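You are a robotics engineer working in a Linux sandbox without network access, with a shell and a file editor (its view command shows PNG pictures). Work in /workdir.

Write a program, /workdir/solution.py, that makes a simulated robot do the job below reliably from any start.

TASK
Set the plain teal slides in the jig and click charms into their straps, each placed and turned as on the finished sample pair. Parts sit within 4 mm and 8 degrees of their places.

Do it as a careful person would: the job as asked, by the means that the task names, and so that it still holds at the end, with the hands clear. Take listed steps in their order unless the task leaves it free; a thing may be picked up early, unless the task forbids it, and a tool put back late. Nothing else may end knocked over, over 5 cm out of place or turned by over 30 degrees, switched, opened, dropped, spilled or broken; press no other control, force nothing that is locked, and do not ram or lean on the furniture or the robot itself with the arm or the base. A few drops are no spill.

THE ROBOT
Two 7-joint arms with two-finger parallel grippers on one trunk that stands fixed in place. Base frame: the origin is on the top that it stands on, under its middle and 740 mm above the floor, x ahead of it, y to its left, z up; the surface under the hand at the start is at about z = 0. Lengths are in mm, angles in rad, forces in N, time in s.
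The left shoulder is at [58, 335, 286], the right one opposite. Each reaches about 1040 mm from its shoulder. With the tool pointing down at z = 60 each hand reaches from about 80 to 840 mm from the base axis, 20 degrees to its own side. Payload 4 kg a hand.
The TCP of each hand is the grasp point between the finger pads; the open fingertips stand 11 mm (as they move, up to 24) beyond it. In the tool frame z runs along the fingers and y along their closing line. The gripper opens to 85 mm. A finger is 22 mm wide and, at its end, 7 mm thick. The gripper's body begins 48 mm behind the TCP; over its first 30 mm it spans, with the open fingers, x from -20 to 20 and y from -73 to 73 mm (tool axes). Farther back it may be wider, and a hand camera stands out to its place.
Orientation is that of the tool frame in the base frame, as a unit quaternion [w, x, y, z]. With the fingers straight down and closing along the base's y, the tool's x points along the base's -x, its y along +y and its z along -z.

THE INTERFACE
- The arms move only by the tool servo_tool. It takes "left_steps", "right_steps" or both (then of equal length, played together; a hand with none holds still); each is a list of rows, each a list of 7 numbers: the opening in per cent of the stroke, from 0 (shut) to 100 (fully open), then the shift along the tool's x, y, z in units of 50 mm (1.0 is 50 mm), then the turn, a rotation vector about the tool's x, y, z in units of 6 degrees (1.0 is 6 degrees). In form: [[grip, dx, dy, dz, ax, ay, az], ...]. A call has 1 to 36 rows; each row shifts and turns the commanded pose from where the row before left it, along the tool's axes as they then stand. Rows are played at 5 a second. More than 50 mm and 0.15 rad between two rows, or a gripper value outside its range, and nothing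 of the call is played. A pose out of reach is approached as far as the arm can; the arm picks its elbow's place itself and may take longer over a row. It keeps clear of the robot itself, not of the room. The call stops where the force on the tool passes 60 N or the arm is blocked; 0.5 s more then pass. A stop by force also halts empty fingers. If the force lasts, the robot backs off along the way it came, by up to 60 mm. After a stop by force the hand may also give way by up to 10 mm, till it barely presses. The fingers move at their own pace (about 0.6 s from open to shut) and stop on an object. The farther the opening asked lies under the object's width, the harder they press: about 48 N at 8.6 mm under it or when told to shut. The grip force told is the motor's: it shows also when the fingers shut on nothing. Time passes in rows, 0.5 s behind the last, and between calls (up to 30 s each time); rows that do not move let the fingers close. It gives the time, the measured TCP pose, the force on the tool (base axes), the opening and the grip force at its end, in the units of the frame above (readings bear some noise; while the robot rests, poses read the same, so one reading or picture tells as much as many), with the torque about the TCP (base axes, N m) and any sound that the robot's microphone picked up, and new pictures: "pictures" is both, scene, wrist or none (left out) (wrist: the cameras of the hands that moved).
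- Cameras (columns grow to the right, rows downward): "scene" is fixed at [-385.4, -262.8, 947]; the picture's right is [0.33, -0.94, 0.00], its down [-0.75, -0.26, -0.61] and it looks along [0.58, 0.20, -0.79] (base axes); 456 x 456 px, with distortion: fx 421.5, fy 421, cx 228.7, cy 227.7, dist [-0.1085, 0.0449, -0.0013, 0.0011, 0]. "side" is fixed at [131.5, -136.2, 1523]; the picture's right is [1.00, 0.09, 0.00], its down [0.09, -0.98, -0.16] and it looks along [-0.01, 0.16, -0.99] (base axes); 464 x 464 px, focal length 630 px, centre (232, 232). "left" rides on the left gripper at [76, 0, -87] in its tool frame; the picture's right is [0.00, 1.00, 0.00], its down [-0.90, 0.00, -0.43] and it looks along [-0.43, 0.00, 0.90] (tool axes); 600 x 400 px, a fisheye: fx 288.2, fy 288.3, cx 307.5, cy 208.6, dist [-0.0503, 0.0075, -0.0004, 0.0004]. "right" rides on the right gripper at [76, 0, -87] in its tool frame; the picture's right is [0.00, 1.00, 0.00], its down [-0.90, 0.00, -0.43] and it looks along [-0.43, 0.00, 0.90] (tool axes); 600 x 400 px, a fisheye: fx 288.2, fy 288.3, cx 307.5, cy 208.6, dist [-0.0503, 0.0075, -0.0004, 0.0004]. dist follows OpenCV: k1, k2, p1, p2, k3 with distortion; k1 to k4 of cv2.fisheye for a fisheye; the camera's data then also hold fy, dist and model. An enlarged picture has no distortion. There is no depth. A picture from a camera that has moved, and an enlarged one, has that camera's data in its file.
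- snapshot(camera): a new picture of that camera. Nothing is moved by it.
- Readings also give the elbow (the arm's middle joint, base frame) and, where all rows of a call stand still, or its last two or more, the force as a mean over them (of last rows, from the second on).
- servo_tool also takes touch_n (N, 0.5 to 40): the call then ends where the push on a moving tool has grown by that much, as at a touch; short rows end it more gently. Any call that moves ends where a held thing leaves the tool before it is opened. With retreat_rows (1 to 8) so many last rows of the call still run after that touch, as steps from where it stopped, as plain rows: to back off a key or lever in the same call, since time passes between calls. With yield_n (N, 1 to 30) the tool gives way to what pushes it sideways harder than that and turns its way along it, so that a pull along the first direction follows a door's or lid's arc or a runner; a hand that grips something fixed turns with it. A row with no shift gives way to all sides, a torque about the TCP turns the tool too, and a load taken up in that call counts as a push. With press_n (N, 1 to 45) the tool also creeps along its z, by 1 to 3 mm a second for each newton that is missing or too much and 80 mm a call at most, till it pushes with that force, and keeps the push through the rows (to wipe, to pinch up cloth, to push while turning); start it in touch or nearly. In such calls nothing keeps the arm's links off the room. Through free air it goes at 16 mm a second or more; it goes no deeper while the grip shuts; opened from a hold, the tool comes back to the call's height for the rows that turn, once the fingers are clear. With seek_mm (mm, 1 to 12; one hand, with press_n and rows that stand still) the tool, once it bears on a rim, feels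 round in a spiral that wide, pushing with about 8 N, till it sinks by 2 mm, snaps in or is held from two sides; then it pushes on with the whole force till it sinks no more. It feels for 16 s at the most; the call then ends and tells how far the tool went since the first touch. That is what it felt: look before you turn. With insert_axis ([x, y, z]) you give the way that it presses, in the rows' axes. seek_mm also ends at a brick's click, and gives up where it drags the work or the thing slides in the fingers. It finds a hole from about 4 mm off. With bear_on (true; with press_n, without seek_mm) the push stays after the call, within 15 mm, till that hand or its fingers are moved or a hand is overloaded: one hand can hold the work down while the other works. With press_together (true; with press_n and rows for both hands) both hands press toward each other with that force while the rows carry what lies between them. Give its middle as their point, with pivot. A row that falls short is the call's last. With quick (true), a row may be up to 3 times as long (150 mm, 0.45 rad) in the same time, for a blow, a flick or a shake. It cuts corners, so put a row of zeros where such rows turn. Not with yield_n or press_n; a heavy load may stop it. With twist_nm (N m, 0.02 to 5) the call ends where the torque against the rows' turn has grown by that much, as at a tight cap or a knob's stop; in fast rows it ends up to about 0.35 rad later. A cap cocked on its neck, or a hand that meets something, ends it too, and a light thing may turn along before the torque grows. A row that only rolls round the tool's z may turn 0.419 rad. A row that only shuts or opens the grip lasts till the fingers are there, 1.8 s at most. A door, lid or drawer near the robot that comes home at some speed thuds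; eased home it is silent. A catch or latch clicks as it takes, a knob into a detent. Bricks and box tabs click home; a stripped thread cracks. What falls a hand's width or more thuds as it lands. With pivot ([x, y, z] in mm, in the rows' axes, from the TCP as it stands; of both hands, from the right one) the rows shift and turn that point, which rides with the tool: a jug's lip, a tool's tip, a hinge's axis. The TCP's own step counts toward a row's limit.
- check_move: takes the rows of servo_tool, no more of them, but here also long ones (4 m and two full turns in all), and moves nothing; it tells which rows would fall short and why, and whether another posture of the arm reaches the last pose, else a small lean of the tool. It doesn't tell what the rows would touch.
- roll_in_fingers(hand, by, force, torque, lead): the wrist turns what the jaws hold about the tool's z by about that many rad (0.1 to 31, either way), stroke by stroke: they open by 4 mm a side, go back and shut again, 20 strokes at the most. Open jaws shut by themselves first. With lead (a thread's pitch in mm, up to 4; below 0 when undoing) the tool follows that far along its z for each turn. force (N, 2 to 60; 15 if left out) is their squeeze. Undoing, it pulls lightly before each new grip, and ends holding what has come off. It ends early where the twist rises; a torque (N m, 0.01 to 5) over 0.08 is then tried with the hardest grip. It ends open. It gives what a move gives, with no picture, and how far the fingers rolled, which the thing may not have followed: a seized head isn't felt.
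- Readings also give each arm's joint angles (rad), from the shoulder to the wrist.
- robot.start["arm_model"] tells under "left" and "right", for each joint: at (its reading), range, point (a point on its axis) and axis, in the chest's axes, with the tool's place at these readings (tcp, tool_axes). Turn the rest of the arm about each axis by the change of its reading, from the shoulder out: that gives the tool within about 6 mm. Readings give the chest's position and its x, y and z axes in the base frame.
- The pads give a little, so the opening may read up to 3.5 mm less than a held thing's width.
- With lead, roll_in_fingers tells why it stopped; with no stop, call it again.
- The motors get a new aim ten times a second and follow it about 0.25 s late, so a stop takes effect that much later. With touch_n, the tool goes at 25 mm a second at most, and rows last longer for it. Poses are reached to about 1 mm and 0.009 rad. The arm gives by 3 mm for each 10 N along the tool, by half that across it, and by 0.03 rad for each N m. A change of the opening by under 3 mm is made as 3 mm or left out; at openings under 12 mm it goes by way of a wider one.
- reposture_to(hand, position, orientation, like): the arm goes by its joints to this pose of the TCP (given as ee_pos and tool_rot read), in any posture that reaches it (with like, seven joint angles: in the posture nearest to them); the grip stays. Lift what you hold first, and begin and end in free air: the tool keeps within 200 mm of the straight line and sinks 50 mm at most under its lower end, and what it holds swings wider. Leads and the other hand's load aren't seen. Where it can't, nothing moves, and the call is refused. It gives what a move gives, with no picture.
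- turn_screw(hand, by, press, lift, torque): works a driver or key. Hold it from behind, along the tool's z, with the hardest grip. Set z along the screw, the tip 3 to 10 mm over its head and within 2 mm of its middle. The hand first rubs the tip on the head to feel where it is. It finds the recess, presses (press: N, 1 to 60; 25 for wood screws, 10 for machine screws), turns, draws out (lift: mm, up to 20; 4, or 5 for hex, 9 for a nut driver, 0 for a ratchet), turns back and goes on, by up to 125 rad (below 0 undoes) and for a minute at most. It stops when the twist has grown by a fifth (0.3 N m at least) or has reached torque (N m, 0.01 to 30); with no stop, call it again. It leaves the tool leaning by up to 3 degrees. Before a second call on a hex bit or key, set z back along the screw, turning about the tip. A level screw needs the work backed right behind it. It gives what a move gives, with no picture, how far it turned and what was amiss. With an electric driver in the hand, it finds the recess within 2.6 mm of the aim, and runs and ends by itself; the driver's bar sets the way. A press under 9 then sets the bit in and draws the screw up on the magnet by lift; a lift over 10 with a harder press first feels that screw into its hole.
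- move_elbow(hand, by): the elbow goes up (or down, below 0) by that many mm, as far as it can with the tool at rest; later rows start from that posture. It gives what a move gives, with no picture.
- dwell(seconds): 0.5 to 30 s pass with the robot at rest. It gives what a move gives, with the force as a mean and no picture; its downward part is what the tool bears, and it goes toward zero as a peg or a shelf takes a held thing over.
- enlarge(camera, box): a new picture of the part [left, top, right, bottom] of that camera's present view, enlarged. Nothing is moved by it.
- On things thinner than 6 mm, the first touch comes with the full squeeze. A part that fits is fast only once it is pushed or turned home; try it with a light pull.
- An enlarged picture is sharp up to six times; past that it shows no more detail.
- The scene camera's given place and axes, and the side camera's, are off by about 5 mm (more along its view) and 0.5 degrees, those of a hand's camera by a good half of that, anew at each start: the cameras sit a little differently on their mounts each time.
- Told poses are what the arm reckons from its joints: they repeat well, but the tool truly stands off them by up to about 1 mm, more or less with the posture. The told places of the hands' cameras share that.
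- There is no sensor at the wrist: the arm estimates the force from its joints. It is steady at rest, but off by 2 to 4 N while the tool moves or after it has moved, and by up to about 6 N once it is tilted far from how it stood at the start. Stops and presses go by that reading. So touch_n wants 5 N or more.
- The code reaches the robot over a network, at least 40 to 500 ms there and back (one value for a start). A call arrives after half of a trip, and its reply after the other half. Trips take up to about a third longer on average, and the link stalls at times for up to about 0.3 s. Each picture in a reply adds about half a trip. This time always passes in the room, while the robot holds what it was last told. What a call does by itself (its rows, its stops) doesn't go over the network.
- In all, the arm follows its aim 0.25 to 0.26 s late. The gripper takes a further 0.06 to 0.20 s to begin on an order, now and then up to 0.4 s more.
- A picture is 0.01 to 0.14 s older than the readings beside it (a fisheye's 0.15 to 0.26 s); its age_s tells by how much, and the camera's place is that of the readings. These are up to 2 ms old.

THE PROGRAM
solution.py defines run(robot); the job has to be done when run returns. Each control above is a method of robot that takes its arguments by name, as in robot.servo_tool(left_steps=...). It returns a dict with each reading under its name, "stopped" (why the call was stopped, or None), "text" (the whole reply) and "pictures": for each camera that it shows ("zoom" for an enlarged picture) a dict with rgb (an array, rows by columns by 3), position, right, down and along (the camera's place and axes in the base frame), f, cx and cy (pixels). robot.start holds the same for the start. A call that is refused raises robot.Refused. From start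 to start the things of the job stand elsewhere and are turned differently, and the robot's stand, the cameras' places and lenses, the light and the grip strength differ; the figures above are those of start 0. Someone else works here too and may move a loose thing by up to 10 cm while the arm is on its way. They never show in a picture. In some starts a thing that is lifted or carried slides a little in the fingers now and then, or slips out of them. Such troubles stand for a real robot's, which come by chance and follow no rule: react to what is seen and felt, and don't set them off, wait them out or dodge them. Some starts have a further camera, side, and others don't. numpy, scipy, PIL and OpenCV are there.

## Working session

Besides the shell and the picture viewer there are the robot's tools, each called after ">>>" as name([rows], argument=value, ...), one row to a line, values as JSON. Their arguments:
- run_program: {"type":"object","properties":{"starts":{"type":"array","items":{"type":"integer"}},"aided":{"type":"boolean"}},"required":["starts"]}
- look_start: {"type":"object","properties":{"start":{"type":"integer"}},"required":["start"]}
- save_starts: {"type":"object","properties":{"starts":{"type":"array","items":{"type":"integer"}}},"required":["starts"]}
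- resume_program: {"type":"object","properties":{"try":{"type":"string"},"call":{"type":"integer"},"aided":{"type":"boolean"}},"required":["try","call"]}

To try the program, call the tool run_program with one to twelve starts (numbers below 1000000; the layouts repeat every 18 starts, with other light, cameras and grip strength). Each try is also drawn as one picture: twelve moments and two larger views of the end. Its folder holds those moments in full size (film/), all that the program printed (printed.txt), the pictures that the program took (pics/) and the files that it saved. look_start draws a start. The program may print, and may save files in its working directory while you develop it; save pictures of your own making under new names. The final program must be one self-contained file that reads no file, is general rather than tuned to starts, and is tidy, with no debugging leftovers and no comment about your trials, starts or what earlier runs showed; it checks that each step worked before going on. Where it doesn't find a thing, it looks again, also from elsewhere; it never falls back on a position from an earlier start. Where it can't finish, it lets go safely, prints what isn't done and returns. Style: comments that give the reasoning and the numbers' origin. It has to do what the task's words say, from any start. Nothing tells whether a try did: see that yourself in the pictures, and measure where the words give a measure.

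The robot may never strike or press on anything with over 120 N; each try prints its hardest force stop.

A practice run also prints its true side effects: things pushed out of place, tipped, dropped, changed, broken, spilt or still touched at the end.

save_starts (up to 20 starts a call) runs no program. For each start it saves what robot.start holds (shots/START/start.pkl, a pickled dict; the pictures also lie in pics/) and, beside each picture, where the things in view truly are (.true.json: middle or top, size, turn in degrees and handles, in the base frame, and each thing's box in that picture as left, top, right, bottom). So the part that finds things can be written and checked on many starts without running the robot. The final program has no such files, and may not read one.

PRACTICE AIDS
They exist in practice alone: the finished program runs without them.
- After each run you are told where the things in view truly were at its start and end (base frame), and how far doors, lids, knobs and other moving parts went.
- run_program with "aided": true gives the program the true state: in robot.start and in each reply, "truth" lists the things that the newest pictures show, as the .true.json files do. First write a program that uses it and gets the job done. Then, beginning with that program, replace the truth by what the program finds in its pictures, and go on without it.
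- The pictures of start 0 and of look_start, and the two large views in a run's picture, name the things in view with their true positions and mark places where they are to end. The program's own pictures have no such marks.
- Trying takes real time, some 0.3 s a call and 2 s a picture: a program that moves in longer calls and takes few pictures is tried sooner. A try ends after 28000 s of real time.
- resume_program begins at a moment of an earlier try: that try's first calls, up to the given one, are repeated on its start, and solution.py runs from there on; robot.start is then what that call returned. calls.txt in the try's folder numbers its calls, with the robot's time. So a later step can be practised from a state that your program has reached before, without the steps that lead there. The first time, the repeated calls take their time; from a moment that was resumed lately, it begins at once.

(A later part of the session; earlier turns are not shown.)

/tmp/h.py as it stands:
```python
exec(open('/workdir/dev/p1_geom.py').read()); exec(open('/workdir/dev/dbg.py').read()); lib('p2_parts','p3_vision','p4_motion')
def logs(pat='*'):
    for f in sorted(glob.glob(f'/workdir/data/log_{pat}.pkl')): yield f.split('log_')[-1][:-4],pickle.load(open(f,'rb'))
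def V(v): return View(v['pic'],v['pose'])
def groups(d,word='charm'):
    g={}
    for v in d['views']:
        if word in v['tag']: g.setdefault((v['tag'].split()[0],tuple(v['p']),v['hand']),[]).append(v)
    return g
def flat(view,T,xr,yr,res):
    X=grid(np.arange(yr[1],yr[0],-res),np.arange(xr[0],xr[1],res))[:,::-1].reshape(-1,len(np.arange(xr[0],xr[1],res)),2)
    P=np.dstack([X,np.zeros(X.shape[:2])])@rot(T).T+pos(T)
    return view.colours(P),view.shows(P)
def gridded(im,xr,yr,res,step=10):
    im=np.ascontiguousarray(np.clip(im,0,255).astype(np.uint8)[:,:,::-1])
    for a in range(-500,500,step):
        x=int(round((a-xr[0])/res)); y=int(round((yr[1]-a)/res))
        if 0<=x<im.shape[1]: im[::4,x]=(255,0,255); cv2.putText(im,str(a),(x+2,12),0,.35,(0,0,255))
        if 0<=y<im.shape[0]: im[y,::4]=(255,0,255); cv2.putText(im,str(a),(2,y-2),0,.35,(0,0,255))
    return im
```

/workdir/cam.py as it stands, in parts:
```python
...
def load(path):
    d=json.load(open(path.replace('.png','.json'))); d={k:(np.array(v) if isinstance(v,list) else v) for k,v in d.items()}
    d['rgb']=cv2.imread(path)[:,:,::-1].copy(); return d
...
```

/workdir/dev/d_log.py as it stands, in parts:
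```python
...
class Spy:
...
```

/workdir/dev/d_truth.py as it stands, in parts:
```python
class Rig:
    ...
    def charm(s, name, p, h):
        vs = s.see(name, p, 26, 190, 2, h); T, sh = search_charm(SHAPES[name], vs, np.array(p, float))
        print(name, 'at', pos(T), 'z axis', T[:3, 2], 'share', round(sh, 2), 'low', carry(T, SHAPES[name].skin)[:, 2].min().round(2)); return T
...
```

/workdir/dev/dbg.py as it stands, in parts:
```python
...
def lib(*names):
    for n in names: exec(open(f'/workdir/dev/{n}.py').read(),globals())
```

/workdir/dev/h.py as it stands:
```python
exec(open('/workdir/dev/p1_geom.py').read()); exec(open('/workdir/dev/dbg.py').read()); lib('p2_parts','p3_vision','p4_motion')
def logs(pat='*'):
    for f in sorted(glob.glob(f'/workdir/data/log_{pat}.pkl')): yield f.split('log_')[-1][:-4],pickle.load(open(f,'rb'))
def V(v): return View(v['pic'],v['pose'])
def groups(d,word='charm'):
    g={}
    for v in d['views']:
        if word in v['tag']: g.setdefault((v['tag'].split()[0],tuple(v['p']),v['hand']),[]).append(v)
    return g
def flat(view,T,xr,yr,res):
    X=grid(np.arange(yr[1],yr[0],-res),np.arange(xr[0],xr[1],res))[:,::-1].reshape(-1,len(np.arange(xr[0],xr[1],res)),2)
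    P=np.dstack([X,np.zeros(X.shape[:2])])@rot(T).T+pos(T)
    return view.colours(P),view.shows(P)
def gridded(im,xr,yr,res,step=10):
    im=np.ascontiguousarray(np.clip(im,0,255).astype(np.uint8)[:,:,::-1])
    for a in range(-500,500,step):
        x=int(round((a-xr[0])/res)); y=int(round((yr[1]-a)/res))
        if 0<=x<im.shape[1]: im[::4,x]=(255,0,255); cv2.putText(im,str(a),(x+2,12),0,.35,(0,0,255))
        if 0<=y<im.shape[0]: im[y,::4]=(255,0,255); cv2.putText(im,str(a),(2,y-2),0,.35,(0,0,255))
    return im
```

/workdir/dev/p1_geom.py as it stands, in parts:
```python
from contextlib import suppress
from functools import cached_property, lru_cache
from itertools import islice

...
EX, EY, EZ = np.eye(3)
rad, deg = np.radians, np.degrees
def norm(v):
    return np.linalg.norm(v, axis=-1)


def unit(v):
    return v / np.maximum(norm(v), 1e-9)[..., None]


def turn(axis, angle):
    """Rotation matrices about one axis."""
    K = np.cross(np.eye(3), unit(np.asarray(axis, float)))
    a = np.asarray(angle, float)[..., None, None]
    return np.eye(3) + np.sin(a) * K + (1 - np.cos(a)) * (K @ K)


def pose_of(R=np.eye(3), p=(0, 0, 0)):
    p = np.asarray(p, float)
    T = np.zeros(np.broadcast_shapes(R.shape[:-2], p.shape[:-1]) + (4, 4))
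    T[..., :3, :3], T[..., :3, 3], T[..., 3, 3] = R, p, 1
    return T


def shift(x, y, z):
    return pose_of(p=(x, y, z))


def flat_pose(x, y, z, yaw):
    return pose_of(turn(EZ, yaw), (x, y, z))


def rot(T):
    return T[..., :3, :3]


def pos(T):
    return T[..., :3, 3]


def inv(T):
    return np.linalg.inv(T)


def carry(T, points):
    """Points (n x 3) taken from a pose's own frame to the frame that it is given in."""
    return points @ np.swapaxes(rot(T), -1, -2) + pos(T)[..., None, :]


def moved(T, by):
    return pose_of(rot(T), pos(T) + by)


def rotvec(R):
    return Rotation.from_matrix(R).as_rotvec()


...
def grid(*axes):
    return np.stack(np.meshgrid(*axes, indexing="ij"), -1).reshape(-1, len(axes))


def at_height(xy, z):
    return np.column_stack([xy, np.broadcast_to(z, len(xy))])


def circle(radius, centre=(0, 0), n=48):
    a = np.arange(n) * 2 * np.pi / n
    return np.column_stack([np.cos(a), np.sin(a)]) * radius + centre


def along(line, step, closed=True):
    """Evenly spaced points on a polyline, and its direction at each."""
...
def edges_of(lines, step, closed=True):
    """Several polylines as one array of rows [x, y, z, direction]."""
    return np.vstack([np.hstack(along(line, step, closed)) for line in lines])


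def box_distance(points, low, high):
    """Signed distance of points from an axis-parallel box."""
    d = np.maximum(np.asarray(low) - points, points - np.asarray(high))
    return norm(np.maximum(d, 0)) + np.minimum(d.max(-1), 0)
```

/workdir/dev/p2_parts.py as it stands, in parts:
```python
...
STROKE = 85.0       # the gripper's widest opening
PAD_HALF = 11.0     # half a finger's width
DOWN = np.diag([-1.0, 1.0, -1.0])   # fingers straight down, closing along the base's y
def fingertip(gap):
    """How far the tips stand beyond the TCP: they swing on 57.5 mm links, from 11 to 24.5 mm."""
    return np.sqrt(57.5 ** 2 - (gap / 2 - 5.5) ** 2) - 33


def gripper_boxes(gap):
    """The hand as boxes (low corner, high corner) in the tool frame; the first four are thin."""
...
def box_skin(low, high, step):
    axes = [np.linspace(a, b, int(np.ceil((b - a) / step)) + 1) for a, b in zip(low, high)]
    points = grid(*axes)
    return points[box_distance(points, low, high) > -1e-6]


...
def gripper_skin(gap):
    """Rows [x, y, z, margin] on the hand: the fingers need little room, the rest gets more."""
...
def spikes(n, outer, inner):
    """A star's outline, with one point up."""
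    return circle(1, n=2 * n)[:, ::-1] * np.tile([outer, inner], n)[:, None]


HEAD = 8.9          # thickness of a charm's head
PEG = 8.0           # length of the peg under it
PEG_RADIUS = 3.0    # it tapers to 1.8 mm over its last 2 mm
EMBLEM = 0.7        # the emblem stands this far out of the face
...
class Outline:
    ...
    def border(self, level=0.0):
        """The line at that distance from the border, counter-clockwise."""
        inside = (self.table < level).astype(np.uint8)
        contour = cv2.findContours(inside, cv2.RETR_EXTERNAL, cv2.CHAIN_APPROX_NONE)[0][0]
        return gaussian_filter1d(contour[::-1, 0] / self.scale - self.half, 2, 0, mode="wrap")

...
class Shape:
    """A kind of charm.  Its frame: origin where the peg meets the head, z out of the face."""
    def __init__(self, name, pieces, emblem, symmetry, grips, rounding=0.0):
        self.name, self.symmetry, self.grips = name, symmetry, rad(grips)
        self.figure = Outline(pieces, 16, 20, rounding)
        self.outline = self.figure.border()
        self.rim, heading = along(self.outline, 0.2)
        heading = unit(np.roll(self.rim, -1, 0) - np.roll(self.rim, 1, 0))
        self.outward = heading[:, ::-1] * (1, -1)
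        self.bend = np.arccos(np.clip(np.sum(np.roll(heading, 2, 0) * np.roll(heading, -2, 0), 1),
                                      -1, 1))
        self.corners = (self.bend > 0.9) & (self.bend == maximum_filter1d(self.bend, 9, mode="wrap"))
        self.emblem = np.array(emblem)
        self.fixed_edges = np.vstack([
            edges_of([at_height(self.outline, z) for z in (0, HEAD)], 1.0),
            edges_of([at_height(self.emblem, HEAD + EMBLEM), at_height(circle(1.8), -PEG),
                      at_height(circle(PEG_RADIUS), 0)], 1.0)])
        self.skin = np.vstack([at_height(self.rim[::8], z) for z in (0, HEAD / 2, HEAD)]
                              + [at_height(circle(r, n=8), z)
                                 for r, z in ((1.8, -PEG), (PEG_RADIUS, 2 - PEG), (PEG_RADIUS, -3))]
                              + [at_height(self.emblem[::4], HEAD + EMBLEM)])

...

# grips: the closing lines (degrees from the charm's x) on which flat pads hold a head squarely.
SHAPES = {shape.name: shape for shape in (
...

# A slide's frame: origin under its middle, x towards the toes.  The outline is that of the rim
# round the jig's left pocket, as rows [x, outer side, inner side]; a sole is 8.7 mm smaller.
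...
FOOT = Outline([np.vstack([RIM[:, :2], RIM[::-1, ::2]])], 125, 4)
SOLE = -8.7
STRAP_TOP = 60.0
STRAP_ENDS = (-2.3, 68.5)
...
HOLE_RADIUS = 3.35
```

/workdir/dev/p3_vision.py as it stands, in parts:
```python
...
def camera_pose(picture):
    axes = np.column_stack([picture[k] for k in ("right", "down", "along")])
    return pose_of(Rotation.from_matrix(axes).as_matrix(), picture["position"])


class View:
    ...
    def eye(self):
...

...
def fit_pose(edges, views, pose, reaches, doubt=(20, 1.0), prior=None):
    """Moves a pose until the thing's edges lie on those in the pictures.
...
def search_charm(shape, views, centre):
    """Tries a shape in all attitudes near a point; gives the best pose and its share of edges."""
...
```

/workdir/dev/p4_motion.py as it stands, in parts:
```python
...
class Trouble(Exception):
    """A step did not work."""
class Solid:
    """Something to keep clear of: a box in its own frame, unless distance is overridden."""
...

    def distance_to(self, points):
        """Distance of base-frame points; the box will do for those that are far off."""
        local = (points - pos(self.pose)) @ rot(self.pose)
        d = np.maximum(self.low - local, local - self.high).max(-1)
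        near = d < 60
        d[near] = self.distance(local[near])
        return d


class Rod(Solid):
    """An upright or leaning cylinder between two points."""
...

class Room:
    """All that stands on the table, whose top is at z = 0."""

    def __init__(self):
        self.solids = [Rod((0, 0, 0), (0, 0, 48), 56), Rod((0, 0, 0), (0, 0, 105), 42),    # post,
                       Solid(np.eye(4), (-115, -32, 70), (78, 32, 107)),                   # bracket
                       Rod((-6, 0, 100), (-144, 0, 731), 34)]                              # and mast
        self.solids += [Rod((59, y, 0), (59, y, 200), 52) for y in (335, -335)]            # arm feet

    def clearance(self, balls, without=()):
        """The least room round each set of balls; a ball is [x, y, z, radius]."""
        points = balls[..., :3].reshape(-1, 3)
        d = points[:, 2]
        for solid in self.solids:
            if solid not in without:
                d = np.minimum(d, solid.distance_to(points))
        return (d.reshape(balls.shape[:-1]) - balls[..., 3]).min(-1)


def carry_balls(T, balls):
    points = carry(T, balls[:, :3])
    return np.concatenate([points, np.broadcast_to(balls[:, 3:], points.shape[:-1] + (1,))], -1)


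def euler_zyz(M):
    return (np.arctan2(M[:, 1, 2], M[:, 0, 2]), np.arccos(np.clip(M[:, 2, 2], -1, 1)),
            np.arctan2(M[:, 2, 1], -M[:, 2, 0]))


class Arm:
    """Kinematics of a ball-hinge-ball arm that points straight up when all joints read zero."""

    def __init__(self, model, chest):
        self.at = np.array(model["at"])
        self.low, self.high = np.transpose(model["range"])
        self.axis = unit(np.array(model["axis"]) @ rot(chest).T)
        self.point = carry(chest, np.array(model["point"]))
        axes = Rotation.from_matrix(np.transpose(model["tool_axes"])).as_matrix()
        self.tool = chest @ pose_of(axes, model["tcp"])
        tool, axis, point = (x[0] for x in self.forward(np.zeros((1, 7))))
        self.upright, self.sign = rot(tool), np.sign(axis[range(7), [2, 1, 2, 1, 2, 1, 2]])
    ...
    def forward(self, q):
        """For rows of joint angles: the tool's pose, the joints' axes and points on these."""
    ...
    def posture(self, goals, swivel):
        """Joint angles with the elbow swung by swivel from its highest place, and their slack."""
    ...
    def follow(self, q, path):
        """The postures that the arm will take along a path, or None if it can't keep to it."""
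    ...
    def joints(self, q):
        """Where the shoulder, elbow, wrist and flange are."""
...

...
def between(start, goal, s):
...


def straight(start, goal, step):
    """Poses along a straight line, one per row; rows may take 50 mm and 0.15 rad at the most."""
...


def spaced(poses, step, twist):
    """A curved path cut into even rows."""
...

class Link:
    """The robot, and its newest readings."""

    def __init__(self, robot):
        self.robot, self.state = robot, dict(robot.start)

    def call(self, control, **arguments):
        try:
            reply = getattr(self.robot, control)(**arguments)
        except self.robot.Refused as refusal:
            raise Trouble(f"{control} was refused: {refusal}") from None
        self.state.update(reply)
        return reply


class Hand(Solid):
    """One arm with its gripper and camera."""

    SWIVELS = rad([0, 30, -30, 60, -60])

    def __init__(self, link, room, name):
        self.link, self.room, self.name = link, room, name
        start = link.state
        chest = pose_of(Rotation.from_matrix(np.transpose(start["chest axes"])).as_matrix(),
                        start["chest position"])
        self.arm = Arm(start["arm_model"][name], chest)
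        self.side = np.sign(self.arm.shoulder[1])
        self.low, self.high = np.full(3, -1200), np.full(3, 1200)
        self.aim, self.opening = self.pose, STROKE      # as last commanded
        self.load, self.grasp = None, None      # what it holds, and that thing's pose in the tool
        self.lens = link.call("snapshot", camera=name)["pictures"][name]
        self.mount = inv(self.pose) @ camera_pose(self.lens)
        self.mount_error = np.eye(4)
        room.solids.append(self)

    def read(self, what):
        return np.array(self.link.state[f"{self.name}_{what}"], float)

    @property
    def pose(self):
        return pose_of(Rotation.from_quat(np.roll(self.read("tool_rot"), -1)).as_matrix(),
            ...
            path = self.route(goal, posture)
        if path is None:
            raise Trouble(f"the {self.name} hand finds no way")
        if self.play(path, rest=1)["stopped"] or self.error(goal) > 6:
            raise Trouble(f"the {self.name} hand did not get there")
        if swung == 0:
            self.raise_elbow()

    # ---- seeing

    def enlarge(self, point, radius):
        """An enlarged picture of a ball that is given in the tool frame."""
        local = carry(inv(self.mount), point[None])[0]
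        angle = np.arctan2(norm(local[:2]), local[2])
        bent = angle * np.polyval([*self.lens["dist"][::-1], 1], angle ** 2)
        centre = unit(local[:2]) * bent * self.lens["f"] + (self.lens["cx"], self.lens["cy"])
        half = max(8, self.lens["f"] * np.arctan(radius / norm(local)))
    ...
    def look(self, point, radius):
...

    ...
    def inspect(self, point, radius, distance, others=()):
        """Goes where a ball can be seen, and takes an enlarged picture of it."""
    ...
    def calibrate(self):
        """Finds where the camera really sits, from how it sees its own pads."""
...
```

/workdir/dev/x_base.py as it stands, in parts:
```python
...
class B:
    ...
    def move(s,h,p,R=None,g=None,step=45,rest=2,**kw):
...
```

```bash
cd /workdir; cp -r dev dev_bak1; python - <<'E'
import re
p='dev/p2_parts.py'; s=open(p).read()
s=s.replace('self.name, self.symmetry, self.grips = name, symmetry, rad(grips)','self.name, self.symmetry, self.grips = name, symmetry, grips')
old=s[s.index('# grips: the closing lines'):s.index("# A slide's frame")]
new='''# Last come the closing lines (degrees from the charm's x) on which flat pads hold a head
# squarely, each with half the distance between the points that a pad touches there.  Where that
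# is 0 the head is held between two bulges, which is less sure.
SHAPES = {shape.name: shape for shape in (
    Shape("heart", [circle(6.5, (5, 3.5)), circle(6.5, (-5, 3.5)),
                    [(0, -11.5), (10.6, 0.4), (0, 4), (-10.6, 0.4)]],
          spikes(4, 3.7, 1.35), 1, {0: 0, 41.7: 1, 90: 5, 138.3: 1}),
    Shape("flower", [circle(7.2)] + [circle(4.3, c) for c in circle(7.2, n=6)[:, ::-1]],
          circle(4.0), 6, {30 * k: 0 if k % 2 else 3.6 for k in range(6)}),
    Shape("star", [spikes(5, 14.2, 7.0)],
          circle(3.05), 5, {18 * k: 6.8 if k % 2 else 0 for k in range(10)}, rounding=1.2),
    Shape("fish", [circle(np.array([8.9, 7.1]), (2.5, 0)), [(-11.4, 6.3), (-11.4, -6.3), (-4, 0)]],
          circle(1.9, (5.95, 1.65)), 1, {0: 1, 90: 1}))}

'''
s=s.replace(old,new); open(p,'w').write(s)

p='dev/p4_motion.py'; s=open(p).read()
old=s[s.index('class Room:'):s.index('def carry_balls')]
new='''class Room:
    """All that stands on the table, whose top is at z = 0.

    What has not been looked at may be in the way: outside the rectangle round the things that were
    found the hands keep above other work, and the arms keep inside a fence, short of any wall.
    """

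    OTHER_WORK = 120.0      # twice a slide's height
    BORDER = 60.0           # room taken to be free round what was found
    PLENTY = 50.0           # more room than this is not reckoned

    def __init__(self):
        self.solids = [Rod((0, 0, 0), (0, 0, 48), 56), Rod((0, 0, 0), (0, 0, 105), 42),    # post,
                       Solid(np.eye(4), (-115, -32, 70), (78, 32, 107)),                   # bracket
                       Rod((-6, 0, 100), (-144, 0, 731), 34)]                              # and mast
        self.floor = np.array([[1e4, 1e4], [-1e4, -1e4]])       # low and high corner
        self.fence = np.array([[-300.0, -480], [500, 480]])     # the robot's own place

    @staticmethod
    def widen(corners, points):
        corners[:] = (np.minimum(corners[0], points[:, :2].min(0) - Room.BORDER),
                      np.maximum(corners[1], points[:, :2].max(0) + Room.BORDER))

    def add(self, solid):
        self.solids.append(solid)
        for corners in (self.floor, self.fence):
            self.widen(corners, carry(solid.pose, grid(*zip(solid.low, solid.high))))
        return solid

    def clearance(self, balls, without=()):
        """The least room round each set of balls; a ball is [x, y, z, radius]."""
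        points, far = balls[..., :3].reshape(-1, 3), self.PLENTY + balls[..., 3].max()
        x, y, z = points.T
        floor, fence = (reduce(np.minimum, (x - low[0], high[0] - x, y - low[1], high[1] - y))
                        for low, high in (self.floor, self.fence))
        d = reduce(np.minimum, (z, fence, np.maximum(floor, z - self.OTHER_WORK), far))
        middle = points.mean(0, keepdims=True)
        reach = norm(points - middle).max() + far
        for solid in self.solids:
            if solid not in without and solid.distance_to(middle, reach) < reach:
                d = np.minimum(d, solid.distance_to(points, far))
        return (d.reshape(balls.shape[:-1]) - balls[..., 3]).min(-1)


'''
s=s.replace(old,new)
s=s.replace('''    def distance_to(self, points):
        """Distance of base-frame points; the box will do for those that are far off."""''','''    def distance_to(self, points, far=60.0):
        """Distance of base-frame points; the box will do for those that are far off."""''').replace("near = d < 60","near = d < far")
old=s[s.index('class Link:'):]
new='''class Link:
    """The robot, its newest readings, and the number of snaps that it has heard."""

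    def __init__(self, robot):
        self.robot, self.state, self.snaps = robot, dict(robot.start), 0

    def call(self, control, **arguments):
        try:
            reply = getattr(self.robot, control)(**arguments)
        except self.robot.Refused as refusal:
            raise Trouble(f"{control} was refused: {refusal}") from None
        self.state.update(reply)
        self.snaps += bool(re.search(r"heard:.*(snap|click)", reply["text"]))
        return reply


class Hand(Solid):
    """One arm with its gripper and camera."""

    SWIVELS = rad([0, 30, -30, 60, -60])

    def __init__(self, link, room, name):
        self.link, self.room, self.name = link, room, name
        start = link.state
        chest = pose_of(Rotation.from_matrix(np.transpose(start["chest axes"])).as_matrix(),
                        start["chest position"])
        self.arm = Arm(start["arm_model"][name], chest)
        self.foot = Rod(self.arm.shoulder * (1, 1, 0), self.arm.shoulder + 55 * EZ, 56)
        self.low, self.high = np.full(3, -1200), np.full(3, 1200)
        self.aim, self.opening = self.pose, STROKE      # as last commanded
        self.load, self.grasp = None, None      # what it holds, and that thing's pose in the tool
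        self.lens = link.call("snapshot", camera=name)["pictures"][name]
        self.mount = inv(self.pose) @ camera_pose(self.lens)
        self.mount_error = np.eye(4)
        room.solids += [self, self.foot]
        room.widen(room.fence, np.vstack([carry(self.pose, gripper_skin(STROKE)[:, :3]),
                                          *(self.arm.joints(self.q[None])[0] + y * EY for y in (-30, 30))]))

    def read(self, what):
        return np.array(self.link.state[f"{self.name}_{what}"], float)

    @property
    def pose(self):
        return pose_of(Rotation.from_quat(np.roll(self.read("tool_rot"), -1)).as_matrix(),
                       self.read("ee_pos"))

    @property
    def q(self):
        return self.read("joint angles")

    @property
    def gap(self):
        return float(self.read("finger_gap"))

    def distance(self, points):
        d = gripper_distance(points, self.gap)
        for *centre, radius in carry_balls(inv(self.pose), self.arm.links(self.q[None])[0]):
            d = np.minimum(d, norm(points - centre) - radius)
        return d

    # ---- trying a move on the model

    def clearance(self, poses, without=()):
        """Room round the hand and its load at each of these poses."""
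        balls = gripper_skin(round(self.gap))
        if self.load and self.load not in without:
            balls = np.vstack([balls, at_height(carry(self.grasp, self.load.skin), 0)])
        return self.room.clearance(carry_balls(poses, balls), (self, self.load, *without))

    def arm_clearance(self, postures, without=()):
        return self.room.clearance(self.arm.links(postures), (self, self.foot, self.load, *without))

    def postures(self, goals, slack=0.12, without=()):
        """For each goal a posture that reaches it clear of the room, and how far its elbow is
        swung aside (infinite where there is none)."""
        q, swung = np.zeros((len(goals), 7)), np.full(len(goals), np.inf)
        for swivel in self.SWIVELS:
            wanted = np.flatnonzero(np.isinf(swung))
            if len(wanted):
                found, free = self.arm.posture(goals[wanted], swivel)
                good = (free > slack) & (self.arm_clearance(found, without) > 10)
                q[wanted[good]], swung[wanted[good]] = found[good], abs(swivel)
        return q, swung

    def can_follow(self, path):
        postures = self.arm.follow(self.q, path)
        least = min(0, self.arm_clearance(self.q[None])[0] - 1)
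        return postures is not None and self.arm_clearance(postures).min() > least

    def route(self, goal, posture):
        """A free path to a pose, as low as may be, or None.

        The tool turns as it would if the joints went evenly to the given posture, so that none
        of them is asked to pass its limit.  Near either end it may follow its own axis.
        """
        start, s = self.aim, np.linspace(0, 1, 21)[:, None]
        swing = self.arm.forward(self.q + s * (posture - self.q))[0]
        swing[0], swing[-1] = start, goal
        margin = min(12, self.clearance(np.array([start, goal])).min() - 1)
        for back, floor in product((0, 70), (0, 60, 90, 130, 180, 260, 340)):
            ends = swing @ shift(0, 0, -back)
            for places in (pos(ends[0]) + s * (pos(ends[-1]) - pos(ends[0])), pos(ends)):
                lifted = pose_of(rot(swing), np.maximum(places, (-np.inf, -np.inf, floor)))
                poses = np.concatenate([[start, ends[0]], lifted, [ends[-1], goal]])
                path = spaced(poses, 40, 0.125)
                if self.clearance(spaced(poses, 20, 0.1)).min() > margin and self.can_follow(path):
                    return path
        return None

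    # ---- moving

    def play(self, path, rest=0, **options):
        """Takes the tool through poses, one per row, and returns why it stopped, if it did.

        Rows count from the commanded pose, which isn't told.  The tool comes to rest about half
        a millimetre beside it, differently each time, so one reading corrects it only in part.
        """
        poses = np.concatenate([[self.aim], path])
        steps = inv(poses[:-1]) @ poses[1:]
        rows = np.hstack([pos(steps) / 50, deg(rotvec(rot(steps))) / 6])
        rows = np.insert(np.vstack([rows, np.zeros((rest, 6))]), 0, 100 * self.opening / STROKE, 1)
        for first in range(0, len(rows), 36):
            steps = {f"{self.name}_steps": rows[first:first + 36].tolist()}
            stopped = self.link.call("servo_tool", **steps, **options)["stopped"]
            if stopped:
                break
        if stopped or "press_n" in options or self.error(path[-1]) > 3:
            self.aim = self.pose
        elif np.any(np.abs(rows[:, 1:]) > 1e-6):
            self.aim = between(path[-1], self.pose, 0.3)
        if self.load:
            self.load.pose = self.pose @ self.grasp
        return stopped

    def error(self, goal):
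        """How far off a pose the tool is, in mm; a turn counts as at 50 mm from its axis."""
        off = inv(goal) @ self.pose
        return max(norm(pos(off)), 50 * norm(rotvec(rot(off))))

    def go_straight(self, goal, step=20.0):
        """A short move through free air."""
        stopped = self.play(straight(self.aim, goal, step), rest=1)
        if stopped or self.error(goal) > 3:
            raise Trouble(f"the {self.name} hand fell short ({stopped})")

    def feel_to(self, goal):
        """A slow move that ends at a touch; returns how far short of the goal that was.

        8 N is twice the error of the force reading on the move.
        """
        self.play(straight(self.aim, goal, 3), rest=1, touch_n=8)
        return self.error(goal)

    def set_opening(self, opening):
        self.opening = float(np.clip(opening, 0, STROKE))
        self.play(self.aim[None], rest=3)

    def let_go(self, opening):
        self.load = None
        self.set_opening(opening)

    def raise_elbow(self):
        """Turning the tool makes the elbow drift aside; this brings it back on top."""
        top = self.arm.posture(self.pose[None], 0)[0]
        drop = np.diff(self.arm.joints(np.vstack([self.q, top]))[:, 1, 2])[0]
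        if drop > 12 and self.arm_clearance(top)[0] > 10:
            self.link.call("move_elbow", hand=self.name, by=float(drop))
            self.aim = self.pose

    def travel(self, goal):
        """Goes to a pose in free air."""
        (posture,), (swung,) = self.postures(goal[None], 0.05)
        if np.isinf(swung):
            raise Trouble(f"the {self.name} hand can't reach a pose")
        path = self.route(goal, posture)
        if path is None:
            self.raise_elbow()
            path = self.route(goal, posture)
        if path is None:
            raise Trouble(f"the {self.name} hand finds no way")
        stopped = self.play(path, rest=1)
        if stopped or self.error(goal) > 6:
            raise Trouble(f"the {self.name} hand did not get there ({stopped})")
        if swung == 0:
            self.raise_elbow()

    def park(self):
        """Waits over its own shoulder, high enough for the other arm to pass under it."""
        place = self.arm.shoulder + (400, 0, 330)
        if norm(pos(self.pose) - place) < 20:
            return
        goals = pose_of(turn(EY, rad(-45)) @ DOWN @ turn(EZ, np.arange(8) * np.pi / 4), place)
        q, swung = self.postures(goals)
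        best = np.argsort(np.abs(q - self.q).sum(1) + swung + 0.5 * np.abs(q[:, 6]))
        for i in best[:3]:
            with suppress(Trouble):
                return self.travel(goals[i])
        # The joints are wound up.  Moving by them sags and swings, so it begins well above the work.
        self.go_straight(moved(self.pose, EZ * max(0, 300 - pos(self.pose)[2])))
        turned = np.roll(Rotation.from_matrix(rot(goals[best[0]])).as_quat(), 1)
        self.link.call("reposture_to", hand=self.name, position=place.tolist(),
                       orientation=turned.tolist(), like=q[best[0]].tolist())
        self.aim = self.pose

'''+old[old.index('    # ---- seeing'):]
s=s.replace(old,new)
s=s.replace('''def euler_zyz(M):''','''def gripper_distance(points, gap):
    """Distance of points in a tool's frame from its hand."""
    return np.min([Rod((0, 0, -230), (0, 0, -102), 40).distance_to(points)]
                  + [box_distance(points, *box) for box in gripper_boxes(gap)], 0)


def euler_zyz(M):''')
open(p,'w').write(s)
p='dev/p1_geom.py'; s=open(p).read()
s=s.replace("from contextlib import suppress\nfrom functools import cached_property, lru_cache\nfrom itertools import islice","import re\nfrom collections import namedtuple\nfrom contextlib import suppress\nfrom functools import cached_property, lru_cache, reduce\nfrom itertools import islice, product")
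open(p,'w').write(s)
E
cat > dev/p5_things.py <<'E'


# ---------------------------------------------------------------------------------------------
# The things of the job, as solids
# ---------------------------------------------------------------------------------------------

class Charm(Solid):
    def __init__(self, shape, pose):
        super().__init__(pose, (-13, -13, -PEG), (13, 13, HEAD + EMBLEM))
        self.shape, self.skin, self.distance = shape, shape.skin, shape.distance
        self.name = f"{shape.name} charm"


class Slide(Solid):
    """side is 1 for a left foot and -1 for a right one."""

    def __init__(self, side, pose):
        super().__init__(pose, (-108, -44, 0), (108, 44, STRAP_TOP))
        self.side = side
        self.sole = FOOT.border(SOLE) * (1, side)
        self.skin = np.vstack([at_height(along(self.sole, 12)[0], z) for z in (0, 25)])

    def distance(self, points):
        inward = FOOT.distance(points[:, :2] * (1, self.side)) - SOLE
        top = np.where(inward < -12, 21, 28)       # the footbed, and the lip round it
        strap = box_distance(points, (STRAP_ENDS[0], -44, 0), (STRAP_ENDS[1], 44, STRAP_TOP))
        return np.minimum(np.maximum(inward, points[:, 2] - top), strap)


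class Jig(Solid):
    """A 9 mm board with a 5 mm rim round each pocket; x towards the toes."""

    TOP, RIM_TOP, RIM_WIDTH, POCKET = 9.0, 14.0, 7.0, 53.0

    def __init__(self, pose):
        super().__init__(pose, (-122, -120, 0), (122, 120, self.RIM_TOP))

    def pocket(self, side):
        return self.pose @ shift(0, side * self.POCKET, self.TOP)

    def distance(self, points):
        xy = np.column_stack([points[:, 0], np.abs(points[:, 1]) - self.POCKET])
        rim = np.abs(FOOT.distance(xy) + self.RIM_WIDTH / 2) - self.RIM_WIDTH / 2
        return np.minimum(box_distance(points, self.low, (*self.high[:2], self.TOP)),
                          np.maximum(rim, points[:, 2] - self.RIM_TOP))


class Rack(Solid):
    """A block with ten holes, in which a charm stands upright."""

    TOP = 14.0
    HOLES = at_height(grid(np.arange(-100, 101, 50), (-25, 25)), TOP)

    def __init__(self, pose):
        super().__init__(pose, (-128, -55, 0), (128, 55, self.TOP))
E
cat > dev/p7_plan.py <<'E'


# ---------------------------------------------------------------------------------------------
# Planning how to hold a charm
# ---------------------------------------------------------------------------------------------

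SPARE = 7.0         # the fingers open this much wider than what they take
STANDOFF = 32.0     # from this far back the camera sees a charm between the fingertips
FLIPS = np.array([np.eye(4), flat_pose(0, 0, 0, np.pi)])    # the camera on either side

# A way to move a charm: the tool's pose in the charm's frame, and the charm's poses on the way.
Hold = namedtuple("Hold", "score hand pose width places")


@lru_cache(maxsize=None)
def finger_skin(width):
    """Balls of no size on the space that the fingers sweep when they close on that width."""
    boxes = gripper_boxes(width)[:4] + np.array([[[0, 0, 0], [0, SPARE / 2, 0]],
                                                 [[0, -SPARE / 2, 0], [0, 0, 0]]] * 2)
    return at_height(np.vstack([box_skin(*box, 4.5) for box in boxes]), 0)


class Grip:
    """One way of taking a charm, with all the places that the pads may have on it.

    R is the tool's attitude in the charm's frame.  contacts are the lines that the pads touch,
    each that long.  margin tells for each pose how far it may be off: 2 mm of every line must be
    well inside the pad, whose tip is rounded over its last millimetre.
    """

    PLACES = grid(np.arange(-10.0, 11), np.arange(0.0, 13))     # across the pad, and from its tip

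    def __init__(self, R, width, contacts, length, flaw=0.0):
        centre = contacts.mean((0, 1))
        across, depth = self.PLACES.T[:, :, None, None]
        x, _, z = np.moveaxis((contacts - centre) @ R, -1, 0)
        inside = np.minimum(PAD_HALF - np.abs(x + across), depth - z - 1)
        self.margin = np.clip(inside / 2.5, 0, 1).mean(-1).min(-1) * length - 2
        offsets = np.column_stack([self.PLACES[:, 0], 0 * self.margin, fingertip(width) - self.PLACES[:, 1]])
        self.poses = pose_of(R, centre - offsets @ R.T)
        self.R, self.width, self.flaw = R, width, flaw


def rolled(closing, rolls):
    """Tool attitudes that close along a line in the head's plane; roll 0 faces the charm."""
    return turn(closing, rad(rolls)) @ np.column_stack([np.cross(closing, -EZ), closing, -EZ])


def head_grips(shape, most_roll=180):
    for angle, half in shape.grips.items():
        closing, across = turn(EZ, rad(angle)).T[:2]
        u, v = shape.rim @ closing[:2], shape.rim @ across[:2]
        touched = min((v[u > u.max() - 0.1], v[u < u.min() + 0.1]), key=np.ptp)
        centre = closing * (u.max() + u.min()) / 2 + across * (touched.max() + touched.min()) / 2
        contacts = np.array([np.linspace(0, HEAD * EZ, 12) + centre + s * half * across for s in (-1, 1)])
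        for R in rolled(closing, np.arange(-most_roll, min(most_roll + 1, 180), 15)):
            yield Grip(R, np.ptp(u), contacts, HEAD, flaw=0.5 * (half == 0))


def peg_grips(pose):
    """Grips that leave the head free for the other hand; one closing line is level."""
    level = unit(np.cross(rot(pose)[2], EZ) + 1e-3 * EX)
    contacts = np.linspace(0, (2 - PEG) * EZ, 12)[None]
    for closing in turn(EZ, rad(np.arange(0, 180, 15))) @ level:
        for R in rolled(closing, [90, 105, 120, 135, 150, -90, -105, -120, -135, -150]):
            grip = Grip(R, 2 * PEG_RADIUS, contacts, PEG - 1.5)
            pads = grid(*gripper_boxes(grip.width)[0].T)
            grip.margin = np.minimum(grip.margin, -carry(grip.poses, pads)[..., 2].max(1))
            yield grip


def end_grips():
    """Between the face and the peg's tip: for a charm that lies in a narrow gap."""
    contacts = at_height(circle(1.8, n=8), (HEAD + EMBLEM - PEG) / 2)[None]
    for R in turn(EZ, rad(np.arange(0, 360, 15))) @ turn(EX, np.pi / 2):
        yield Grip(R, HEAD + EMBLEM + PEG, contacts, 4.5, flaw=0.5)


class Planner:
    """Finds holds that leave room for the fingers and that an arm can reach."""

    LEAST = 0.5     # mm of margin: the tool comes to rest about this far off its aim
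    AMPLE = 2.0     # more margin than this gains nothing

    def __init__(self, room, hands):
        self.room, self.hands = room, hands
        self.rng, self.whim = np.random.default_rng(0), 0.0    # after a failure, choices vary

    def margins(self, grip, place, margin, without):
        """The margins that are left when the charm is at that place."""
        left = np.full(len(margin), -1.0)
        kept = np.flatnonzero(margin > self.LEAST)
        if (rot(place) @ grip.R)[2, 2] < -0.6:      # leaning farther, the hand meets the table
            skin = finger_skin(round(grip.width))
            for balls in (skin[skin[:, 2] == skin[:, 2].max()][::5], skin):     # few points first
                if len(kept):
                    free = self.room.clearance(carry_balls(place @ grip.poses[kept], balls), without)
                    kept, free = kept[free > self.LEAST], free[free > self.LEAST]
            if len(kept):
                left[kept] = np.minimum(margin[kept], free)
        return left

    def holds(self, charm, grips, *stops, hands=None):
        """Holds that suit one of the places at each stop, the best first."""
        without, found = (charm, *self.hands), []
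        for grip in grips:
            ways = [(grip.margin, ())]
            for stop in stops:
                ways = [(self.margins(grip, place, margin, without), (*places, place))
                        for margin, places in ways for place in stop]
                ways = [way for way in ways if way[0].max() > self.LEAST]
            for (margin, places), flip in product(ways, FLIPS):
                i = np.argmax(np.minimum(margin, self.AMPLE) + 0.1 * grip.margin
                              - 0.02 * np.abs(grip.PLACES[:, 0]))
                tools = np.array(places) @ grip.poses[i] @ flip
                way_in = np.concatenate([tools, tools @ shift(0, 0, -STANDOFF)])
                skin = gripper_skin(round(grip.width + SPARE))
                if self.room.clearance(carry_balls(way_in, skin), without).min() > 0:
                    lean = np.arccos(np.clip(-tools[:, 2, 2], -1, 1)).sum()
                    score = min(margin[i], self.AMPLE) - grip.flaw - 0.7 * lean
                    found.append((Hold(score, None, grip.poses[i] @ flip, grip.width, places), way_in))
        return self.reachable(found, hands or self.hands) if found else []

    def reachable(self, found, hands):
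        holds, tools = [], np.array([way_in for _, way_in in found])
        for hand in hands:
            q, swung = hand.postures(tools.reshape(-1, 4, 4), without=self.hands)
            q, swung = q.reshape(len(found), -1, 7), swung.reshape(len(found), -1)
            cramped = np.maximum(0.4 - hand.arm.slack(q.reshape(-1, 7)), 0).reshape(swung.shape)
            cost = (swung.max(1) + 2 * cramped.max(1) + 0.02 * np.abs(q[:, 0] - hand.q).sum(1)
                    + 0.03 * np.ptp(q, axis=1).sum(1) + self.whim * self.rng.random(len(found)))
            holds += [hold._replace(score=hold.score - c, hand=hand)
                      for (hold, _), c in zip(found, cost) if np.isfinite(c)]
        return sorted(holds, key=lambda hold: -hold.score)

    def meeting(self, charm, give, take):
        """A pose of the charm at which two hands can hold it at once, or None.

        The hands lean evenly from both sides, low over the table, so that a drop does no harm.
        """
        skins = [gripper_skin(round(hold.width + SPARE)) for hold in (give, take)]
        way_in = inv(give.pose) @ take.pose @ shift(0, 0, 1) @ pose_of(p=np.outer((0, 0.5, 1), -STANDOFF * EZ))
        points = carry(way_in, skins[1][:, :3]).reshape(-1, 3)
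        if np.min(gripper_distance(points, give.width + SPARE) - 3 * np.tile(skins[1][:, 3], 3)) < 0.5:
            return None
        down = unit(give.pose[:3, 2] + take.pose[:3, 2])
        upright = turn(np.cross(down, -EZ) + 1e-6 * EX, np.arccos(-down[2]))
        spots = grid(np.arange(200, 560, 80), np.arange(-480, 481, 80), (60, 110))
        below = self.room.clearance(at_height(spots * (1, 1, 0) + 70 * EZ, 0)[:, None], (charm, *self.hands))
        spots = spots[below > 45]
        poses = pose_of((turn(EZ, np.arange(12) * np.pi / 6) @ upright)[:, None], spots).reshape(-1, 4, 4)
        cost, links = pos(poses)[:, 2] / 100 + self.whim * self.rng.random(len(poses)), []
        for hold in (give, take):
            q, slack = hold.hand.arm.posture(poses @ hold.pose, 0)
            cost += np.where(slack > 0.15, 2 * np.maximum(0.6 - slack, 0), np.inf)
            links.append(hold.hand.arm.links(q))
        a, b = links[0][:, :, None], links[1][:, None]
        cost[(norm(a[..., :3] - b[..., :3]) - a[..., 3] - b[..., 3]).min((1, 2)) < 60] = np.inf
        for i in np.argsort(cost)[:min(40, np.isfinite(cost).sum())]:
            if all(self.room.clearance(carry_balls(poses[i] @ hold.pose, skin), (charm, *self.hands)) > 15
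                   and self.room.clearance(arm[i], (charm, hold.hand.foot, *self.hands)) > 15
                   for hold, skin, arm in zip((give, take), skins, links)):
                return poses[i]
        return None

    def handover(self, charm, goals):
        """One hand's hold on the peg, the other's on the head, and where they meet; or None."""
        gives = self.holds(charm, peg_grips(charm.pose), [charm.pose])
        takes = self.holds(charm, head_grips(charm.shape, 0), goals) if gives else []
        pairs = [(give, take) for give in gives for take in takes if give.hand is not take.hand]
        for give, take in sorted(pairs, key=lambda pair: -pair[0].score - pair[1].score)[:60]:
            meeting = self.meeting(charm, give, take)
            if meeting is not None:
                return give, take, meeting
        return None
E
cat > dev/x6.py <<'E'
def run(robot):
    spy = Spy(robot); link = Link(spy); room = Room()
    L, R = hands = [Hand(link, room, h) for h in ('left', 'right')]
    views = []
    def keep(tag, h, v):
        pic = [l for l in spy.log if l[0] == 'enlarge'][-1][2]['pictures']['zoom']
        views.append(dict(tag=tag, hand=h.name, pic=pic, pose=v.pose, tool=h.pose, gap=h.gap, p=None))
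    def say(tag, h): print(tag, h.name, pos(h.pose), 'F', h.read('force'), 'gap', h.gap, [l for l in link.state['text'].split('\n') if not l.startswith(('left', 'right', 'chest'))])
    def refit(h, c, doubt=(1.5, .3)):
        v = h.look(pos(c.pose), 24); keep('refit', h, v)
        def edges(view, pose):
            e = c.shape.edges(view, pose); p = carry(pose, e[:, :3])
            q = p[:, None] + unit(view.eye - p)[:, None] * np.arange(1.5, 45, 2)[:, None]
            return e[room.clearance(at_height(q.reshape(-1, 3), 0).reshape(len(e), -1, 4), (c,)) > 0.3]
        T, sh = fit_pose(edges, [v], c.pose, (3, 2, 1.2, .7, .6), doubt); d = inv(c.pose) @ T
        print('  refit', pos(d), deg(rotvec(rot(d))), round(sh, 2), len(edges(v, T))); c.pose = T
        if h.load is c: h.grasp = inv(h.pose) @ T
    def take(hold, c):
        h = hold.hand; h.set_opening(hold.width + SPARE); h.travel(c.pose @ hold.pose @ shift(0, 0, -STANDOFF)); refit(h, c)
        T = c.pose @ hold.pose; h.go_straight(T @ shift(0, 0, -12)); print('short', h.feel_to(T)); say('there', h)
        h.set_opening(0); say('shut', h); h.load, h.grasp = c, inv(h.pose) @ c.pose
    try:
        print([h.calibrate() for h in hands])
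        J = np.array([310, 45, 0.]); P = pose_of(p=J)
        jig = room.add(Jig(P)); rack = room.add(Rack(P @ shift(5, -205, 0)))
        room.add(Solid(P, (150, -115, 0), (372, 115, 73))); room.add(Solid(P, (232, -302, 0), (318, -138, 93)))
        slides = {1: room.add(Slide(1, flat_pose(387, 458, 0, rad(236)))), -1: room.add(Slide(-1, flat_pose(234, 222, 0, rad(-10))))}
        for p in ((66, -211), (291, -288), (457, -95), (351, -90), (247, -239), (155, -52), (190, -90), (365, -135), (415, -186)): room.add(Rod((*p, 0), (*p, 23), 13))
        L.park(); R.park(); print('parked', L.q, R.q, link.state['clock'])
        S = slides[-1]
        ring = edges_of([at_height(circle(HOLE_RADIUS, h[:2]), 60) for h in HOLES], .7)
        v = L.inspect(pos(S.pose) + 30 * EZ, 125, 320); keep('slide', L, v)
        S.pose, sh = fit_pose(lambda *_: ring, [v], S.pose, (3, 2, 1, 1), ((5, 5, .1), (.001, .001, .1))); print('slide', pos(S.pose), sh)
        G = pose_of(turn(EZ, rad(90)) @ DOWN, (33, 0, 58)); T = S.pose @ G
        L.travel(moved(T, 45 * EZ)); L.go_straight(T); L.set_opening(54); L.load, L.grasp = S, inv(G); L.go_straight(moved(T, 40 * EZ))
        Q = jig.pocket(-1); L.travel(moved(Q @ G, 30 * EZ)); L.go_straight(moved(Q @ G, 8 * EZ)); L.feel_to(moved(Q @ G, -3 * EZ)); L.let_go(85); L.go_straight(moved(L.pose, 50 * EZ))
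        vs = []
        for i in range(2): vs.append(L.inspect(pos(Q) + (33, 0, 60), 45, 200, vs)); keep('seated', L, vs[-1])
        S.pose, sh = fit_pose(lambda *_: ring, vs, Q, (3, 2, 1, .6), (5, .02)); print('seated', pos(S.pose) - pos(Q), deg(rotvec(rot(S.pose))), sh)
        L.park(); p = np.array([163, -286, 7.]); vs = []
        for i in range(2): vs.append(R.inspect(p, 26, 190, vs)); keep('fish', R, vs[-1])
        T, sh = search_charm(SHAPES['fish'], vs, p); print('fish', T, sh); c = room.add(Charm(SHAPES['fish'], T))
        pl = Planner(room, hands); goal = S.pose @ flat_pose(15, -15, 60, -np.pi / 2); t0 = time.time()
        print('direct', len(pl.holds(c, head_grips(c.shape, 45), [c.pose], [goal])), time.time() - t0)
        give, tk, M = pl.handover(c, [goal]); print('plan', time.time() - t0, give.hand.name, give.score, tk.score, give.pose, tk.pose, M, sep='\n')
        A, B = give.hand, tk.hand; B.park()
        take(give, c); A.go_straight(moved(A.pose, 30 * EZ)); refit(A, c)
        A.travel(M @ inv(A.grasp)); take(tk, c); keep('both', B, B.look(pos(c.pose), 60)); keep('both', A, A.look(pos(c.pose), 60)); say('giver', A)
        A.let_go(give.width + SPARE); A.go_straight(A.pose @ shift(0, 0, -40)); refit(B, c); A.park()
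        B.travel(moved(goal, 35 * EZ) @ inv(B.grasp)); refit(B, c)
        v = B.look(pos(goal), 20); keep('hole', B, v); ring = edges_of([at_height(circle(3.4), 0)], .5)
        hole, sh = fit_pose(lambda *_: ring, [v], goal, (3, 2, 1, .6), ((2, 2, .3), .001)); print('hole', pos(hole) - pos(goal), sh)
        T = hole @ inv(B.grasp); B.go_straight(moved(T, 11 * EZ)); print(pos(B.pose) - pos(T)); print('short', B.feel_to(moved(T, 2 * EZ))); say('in', B)
        B.let_go(tk.width + SPARE); B.go_straight(B.pose @ shift(0, 0, -STANDOFF)); c.pose = moved(hole, 1.2 * EZ); refit(B, c)
        B.set_opening(0); T = pose_of(rot(T), pos(c.pose) + (HEAD + EMBLEM + fingertip(0)) * EZ)
        B.go_straight(moved(T, 6 * EZ)); print('short', B.feel_to(moved(T, -3 * EZ))); say('touch', B); print(pos(B.pose) - pos(T))
        for f in (15, 22, 29, 37, 45):
            B.play(B.aim[None], rest=5, press_n=f); say('press %d %.2f' % (f, (pos(B.pose) - pos(T))[2]), B)
        B.go_straight(moved(T, 20 * EZ)); B.set_opening(40); refit(B, c); print(inv(goal) @ c.pose)
    finally:
        pickle.dump(dict(views=views, calls=[(n, k, {a: b for a, b in r.items() if a not in ('pictures', 'truth')}) for n, k, r in spy.log]), open('log.pkl', 'wb'))
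        print('clock', link.state['clock'], 'real', round(time.time() - spy.t0), 'calls', len(spy.log))
E
dev/mk.sh p1_geom.py p2_parts.py p3_vision.py p4_motion.py p5_things.py p7_plan.py d_log.py x6.py
cat > dev/fake.py <<'E'
exec(open('/workdir/dev/h.py').read()); lib('p5_things','p7_plan')
class Fake:
    Refused=Exception
    def __init__(s,k): s.start=pickle.load(open(f'/workdir/shots/{k}/start.pkl','rb'))
    def snapshot(s,camera): return dict(pictures=s.start['pictures'],text='')
def world(k,J):
    link=Link(Fake(k)); room=Room(); hands=[Hand(link,room,h) for h in('left','right')]; P=pose_of(p=J)
    jig=room.add(Jig(P)); rack=room.add(Rack(P@shift(5,-205,0)))
    room.add(Solid(P,(150,-115,0),(372,115,73))); room.add(Solid(P,(232,-302,0),(318,-138,93)))
    for p in((55,-180),(105,-230)): room.add(Rod(J+(*p,0),J+(*p,24),13))
    slides={s:room.add(Slide(s,jig.pocket(s))) for s in(1,-1)}
    for c in (room.floor,room.fence): room.widen(c,np.array([J+(0,480,0)]))
    return room,hands,jig,rack,slides
E
cat > /tmp/t.py <<'E'
exec(open('/workdir/dev/fake.py').read())
room,hands,jig,rack,slides=world(13,np.array([310,-55.,0]))
P=pickle.load(open('data/poses.pkl','rb')); k=list(P)[0]; c=room.add(Charm(SHAPES['fish'],P[k]))
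pl=Planner(room,hands); goal=slides[-1].pose@flat_pose(15,-15,60,-np.pi/2); t0=time.time()
print(len(pl.holds(c,head_grips(c.shape,45),[c.pose],[goal])),time.time()-t0)
g,t,M=pl.handover(c,[goal]); print(time.time()-t0,g.hand.name,g.score,t.score,g.pose,t.pose,M,sep='\n')
E
python /tmp/t.py
```

```text
0 0.01797628402709961Traceback (most recent call last):
  File "/tmp/t.py", line 6, in <module>
    g,t,M=pl.handover(c,[goal]); print(time.time()-t0,g.hand.name,g.score,t.score,g.pose,t.pose,M,sep='\n')
    ^^^^^
TypeError: cannot unpack non-iterable NoneType object
```

```bash
cd /workdir; cat > /tmp/t.py <<'E'
exec(open('/workdir/dev/fake.py').read())
d=next(logs('006_start13'))[1]; print(d['J'])
room,hands,jig,rack,slides=world(13,d['J'])
P=pickle.load(open('data/poses.pkl','rb')); k=list(P)[0]; c=room.add(Charm(SHAPES['fish'],P[k]))
print(carry(c.pose,c.skin)[:,2].min())
pl=Planner(room,hands); goal=slides[-1].pose@flat_pose(15,-15,60,-np.pi/2); t0=time.time()
gs=pl.holds(c,peg_grips(c.pose),[c.pose]); print(len(gs),time.time()-t0)
for g in gs[:6]: print(g.score,g.hand.name,pos(g.pose),(c.pose@g.pose)[:3,2])
ts=pl.holds(c,head_grips(c.shape,0),[goal]); print(len(ts),time.time()-t0)
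for g in ts[:6]: print(g.score,g.hand.name,pos(g.pose))
for gr in list(peg_grips(c.pose))[:10]: print(gr.margin.max(), pl.margins(gr,c.pose,gr.margin,(c,*hands)).max(),(rot(c.pose)@gr.R)[2,2])
E
python /tmp/t.py
```

```text
[260.  -5.   0.]
-0.565732562981931
1 0.2405071258544922
0.8276122507415158 left [  0.89  21.43 -12.  ] [-0.01 -0.01 -1.  ]
8 0.38315415382385254
1.94223550191664 left [-0.    0.01 26.65]
1.9109285138161012 left [ 2.5   0.   26.93]
1.8794147962257364 left [-0.    0.01 26.65]
1.8481070391481649 left [ 2.5   0.   26.93]
1.797055994607049 right [-0.    0.01 26.65]
1.7545793021358753 right [ 2.5   0.   26.93]
1.0037878787878785 -1.0 0.9998541417163143
0.993720509282376 -1.0 0.9702053185733807
0.6339745962155625 -1.0 0.8744386063097687
0.8786796564403581 -1.0 0.7190803481042685
0.5922727833479202 -1.0 0.5147179525119241
1.0037878787878785 1.0037878787878785 -0.9998541417163143
0.993720509282376 -1.0 -0.9613645574383755
0.6339745962155625 -1.0 -0.8573595673010601
0.8786796564403581 -1.0 -0.6949269395058537
0.5922727833479202 -1.0 -0.48513618920439006
```

```bash
cd /workdir; cat > /tmp/t.py <<'E'
exec(open('/workdir/dev/fake.py').read())
d=next(logs('006_start13'))[1]; print(d['J'])
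room,hands,jig,rack,slides=world(13,d['J'])
P=pickle.load(open('data/poses.pkl','rb')); k=list(P)[0]; c=room.add(Charm(SHAPES['fish'],P[k]))
pl=Planner(room,hands); goal=slides[-1].pose@flat_pose(15,-15,60,-np.pi/2); t0=time.time()
give=pl.holds(c,peg_grips(c.pose),[c.pose])[0]
print(give.pose)
for take in pl.holds(c,head_grips(c.shape,0),[goal]):
    if take.hand is give.hand: continue
    skins = [gripper_skin(round(hold.width + SPARE)) for hold in (give, take)]
    way_in = inv(give.pose) @ take.pose @ shift(0, 0, 1) @ pose_of(p=np.outer((0, 0.5, 1), -STANDOFF * EZ))
    points = carry(way_in, skins[1][:, :3]).reshape(-1, 3)
    dd=gripper_distance(points, give.width + SPARE) - 3 * np.tile(skins[1][:, 3], 3); i=dd.argmin(); print(dd[i],points[i],skins[1][i%len(skins[1])])
    print(pl.meeting(c,give,take))
E
python /tmp/t.py
```

```text
[260.  -5.   0.]
[[  0.     1.    -0.04   0.89]
 [  0.    -0.04  -1.    21.43]
 [ -1.    -0.    -0.   -12.  ]
 [  0.     0.     0.     1.  ]]
2.9842704394034483 [-13.94  14.53   9.82] [-11.   -15.    23.71   0.  ]
[[  0.49   0.61  -0.63 360.  ]
 [ -0.87   0.36  -0.33 240.  ]
 [  0.03   0.71   0.71  60.  ]
 [  0.     0.     0.     1.  ]]
2.6455386327193473 [-13.65  12.74   2.9 ] [-11.    18.    24.28   0.  ]
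[[  0.49   0.61  -0.63 360.  ]
 [ -0.87   0.36  -0.33 240.  ]
 [  0.03   0.71   0.71  60.  ]
 [  0.     0.     0.     1.  ]]
2.9842704394034487 [-13.94  14.53   9.82] [11.   15.   23.71  0.  ]
[[  0.49   0.61  -0.63 280.  ]
 [ -0.87   0.36  -0.33 240.  ]
 [  0.03   0.71   0.71  60.  ]
 [  0.     0.     0.     1.  ]]
2.6455386327193473 [-13.65  -9.24   3.81] [-11.   -18.    24.28   0.  ]
[[  0.49   0.61  -0.63 280.  ]
 [ -0.87   0.36  -0.33 240.  ]
 [  0.03   0.71   0.71  60.  ]
 [  0.     0.     0.     1.  ]]
```

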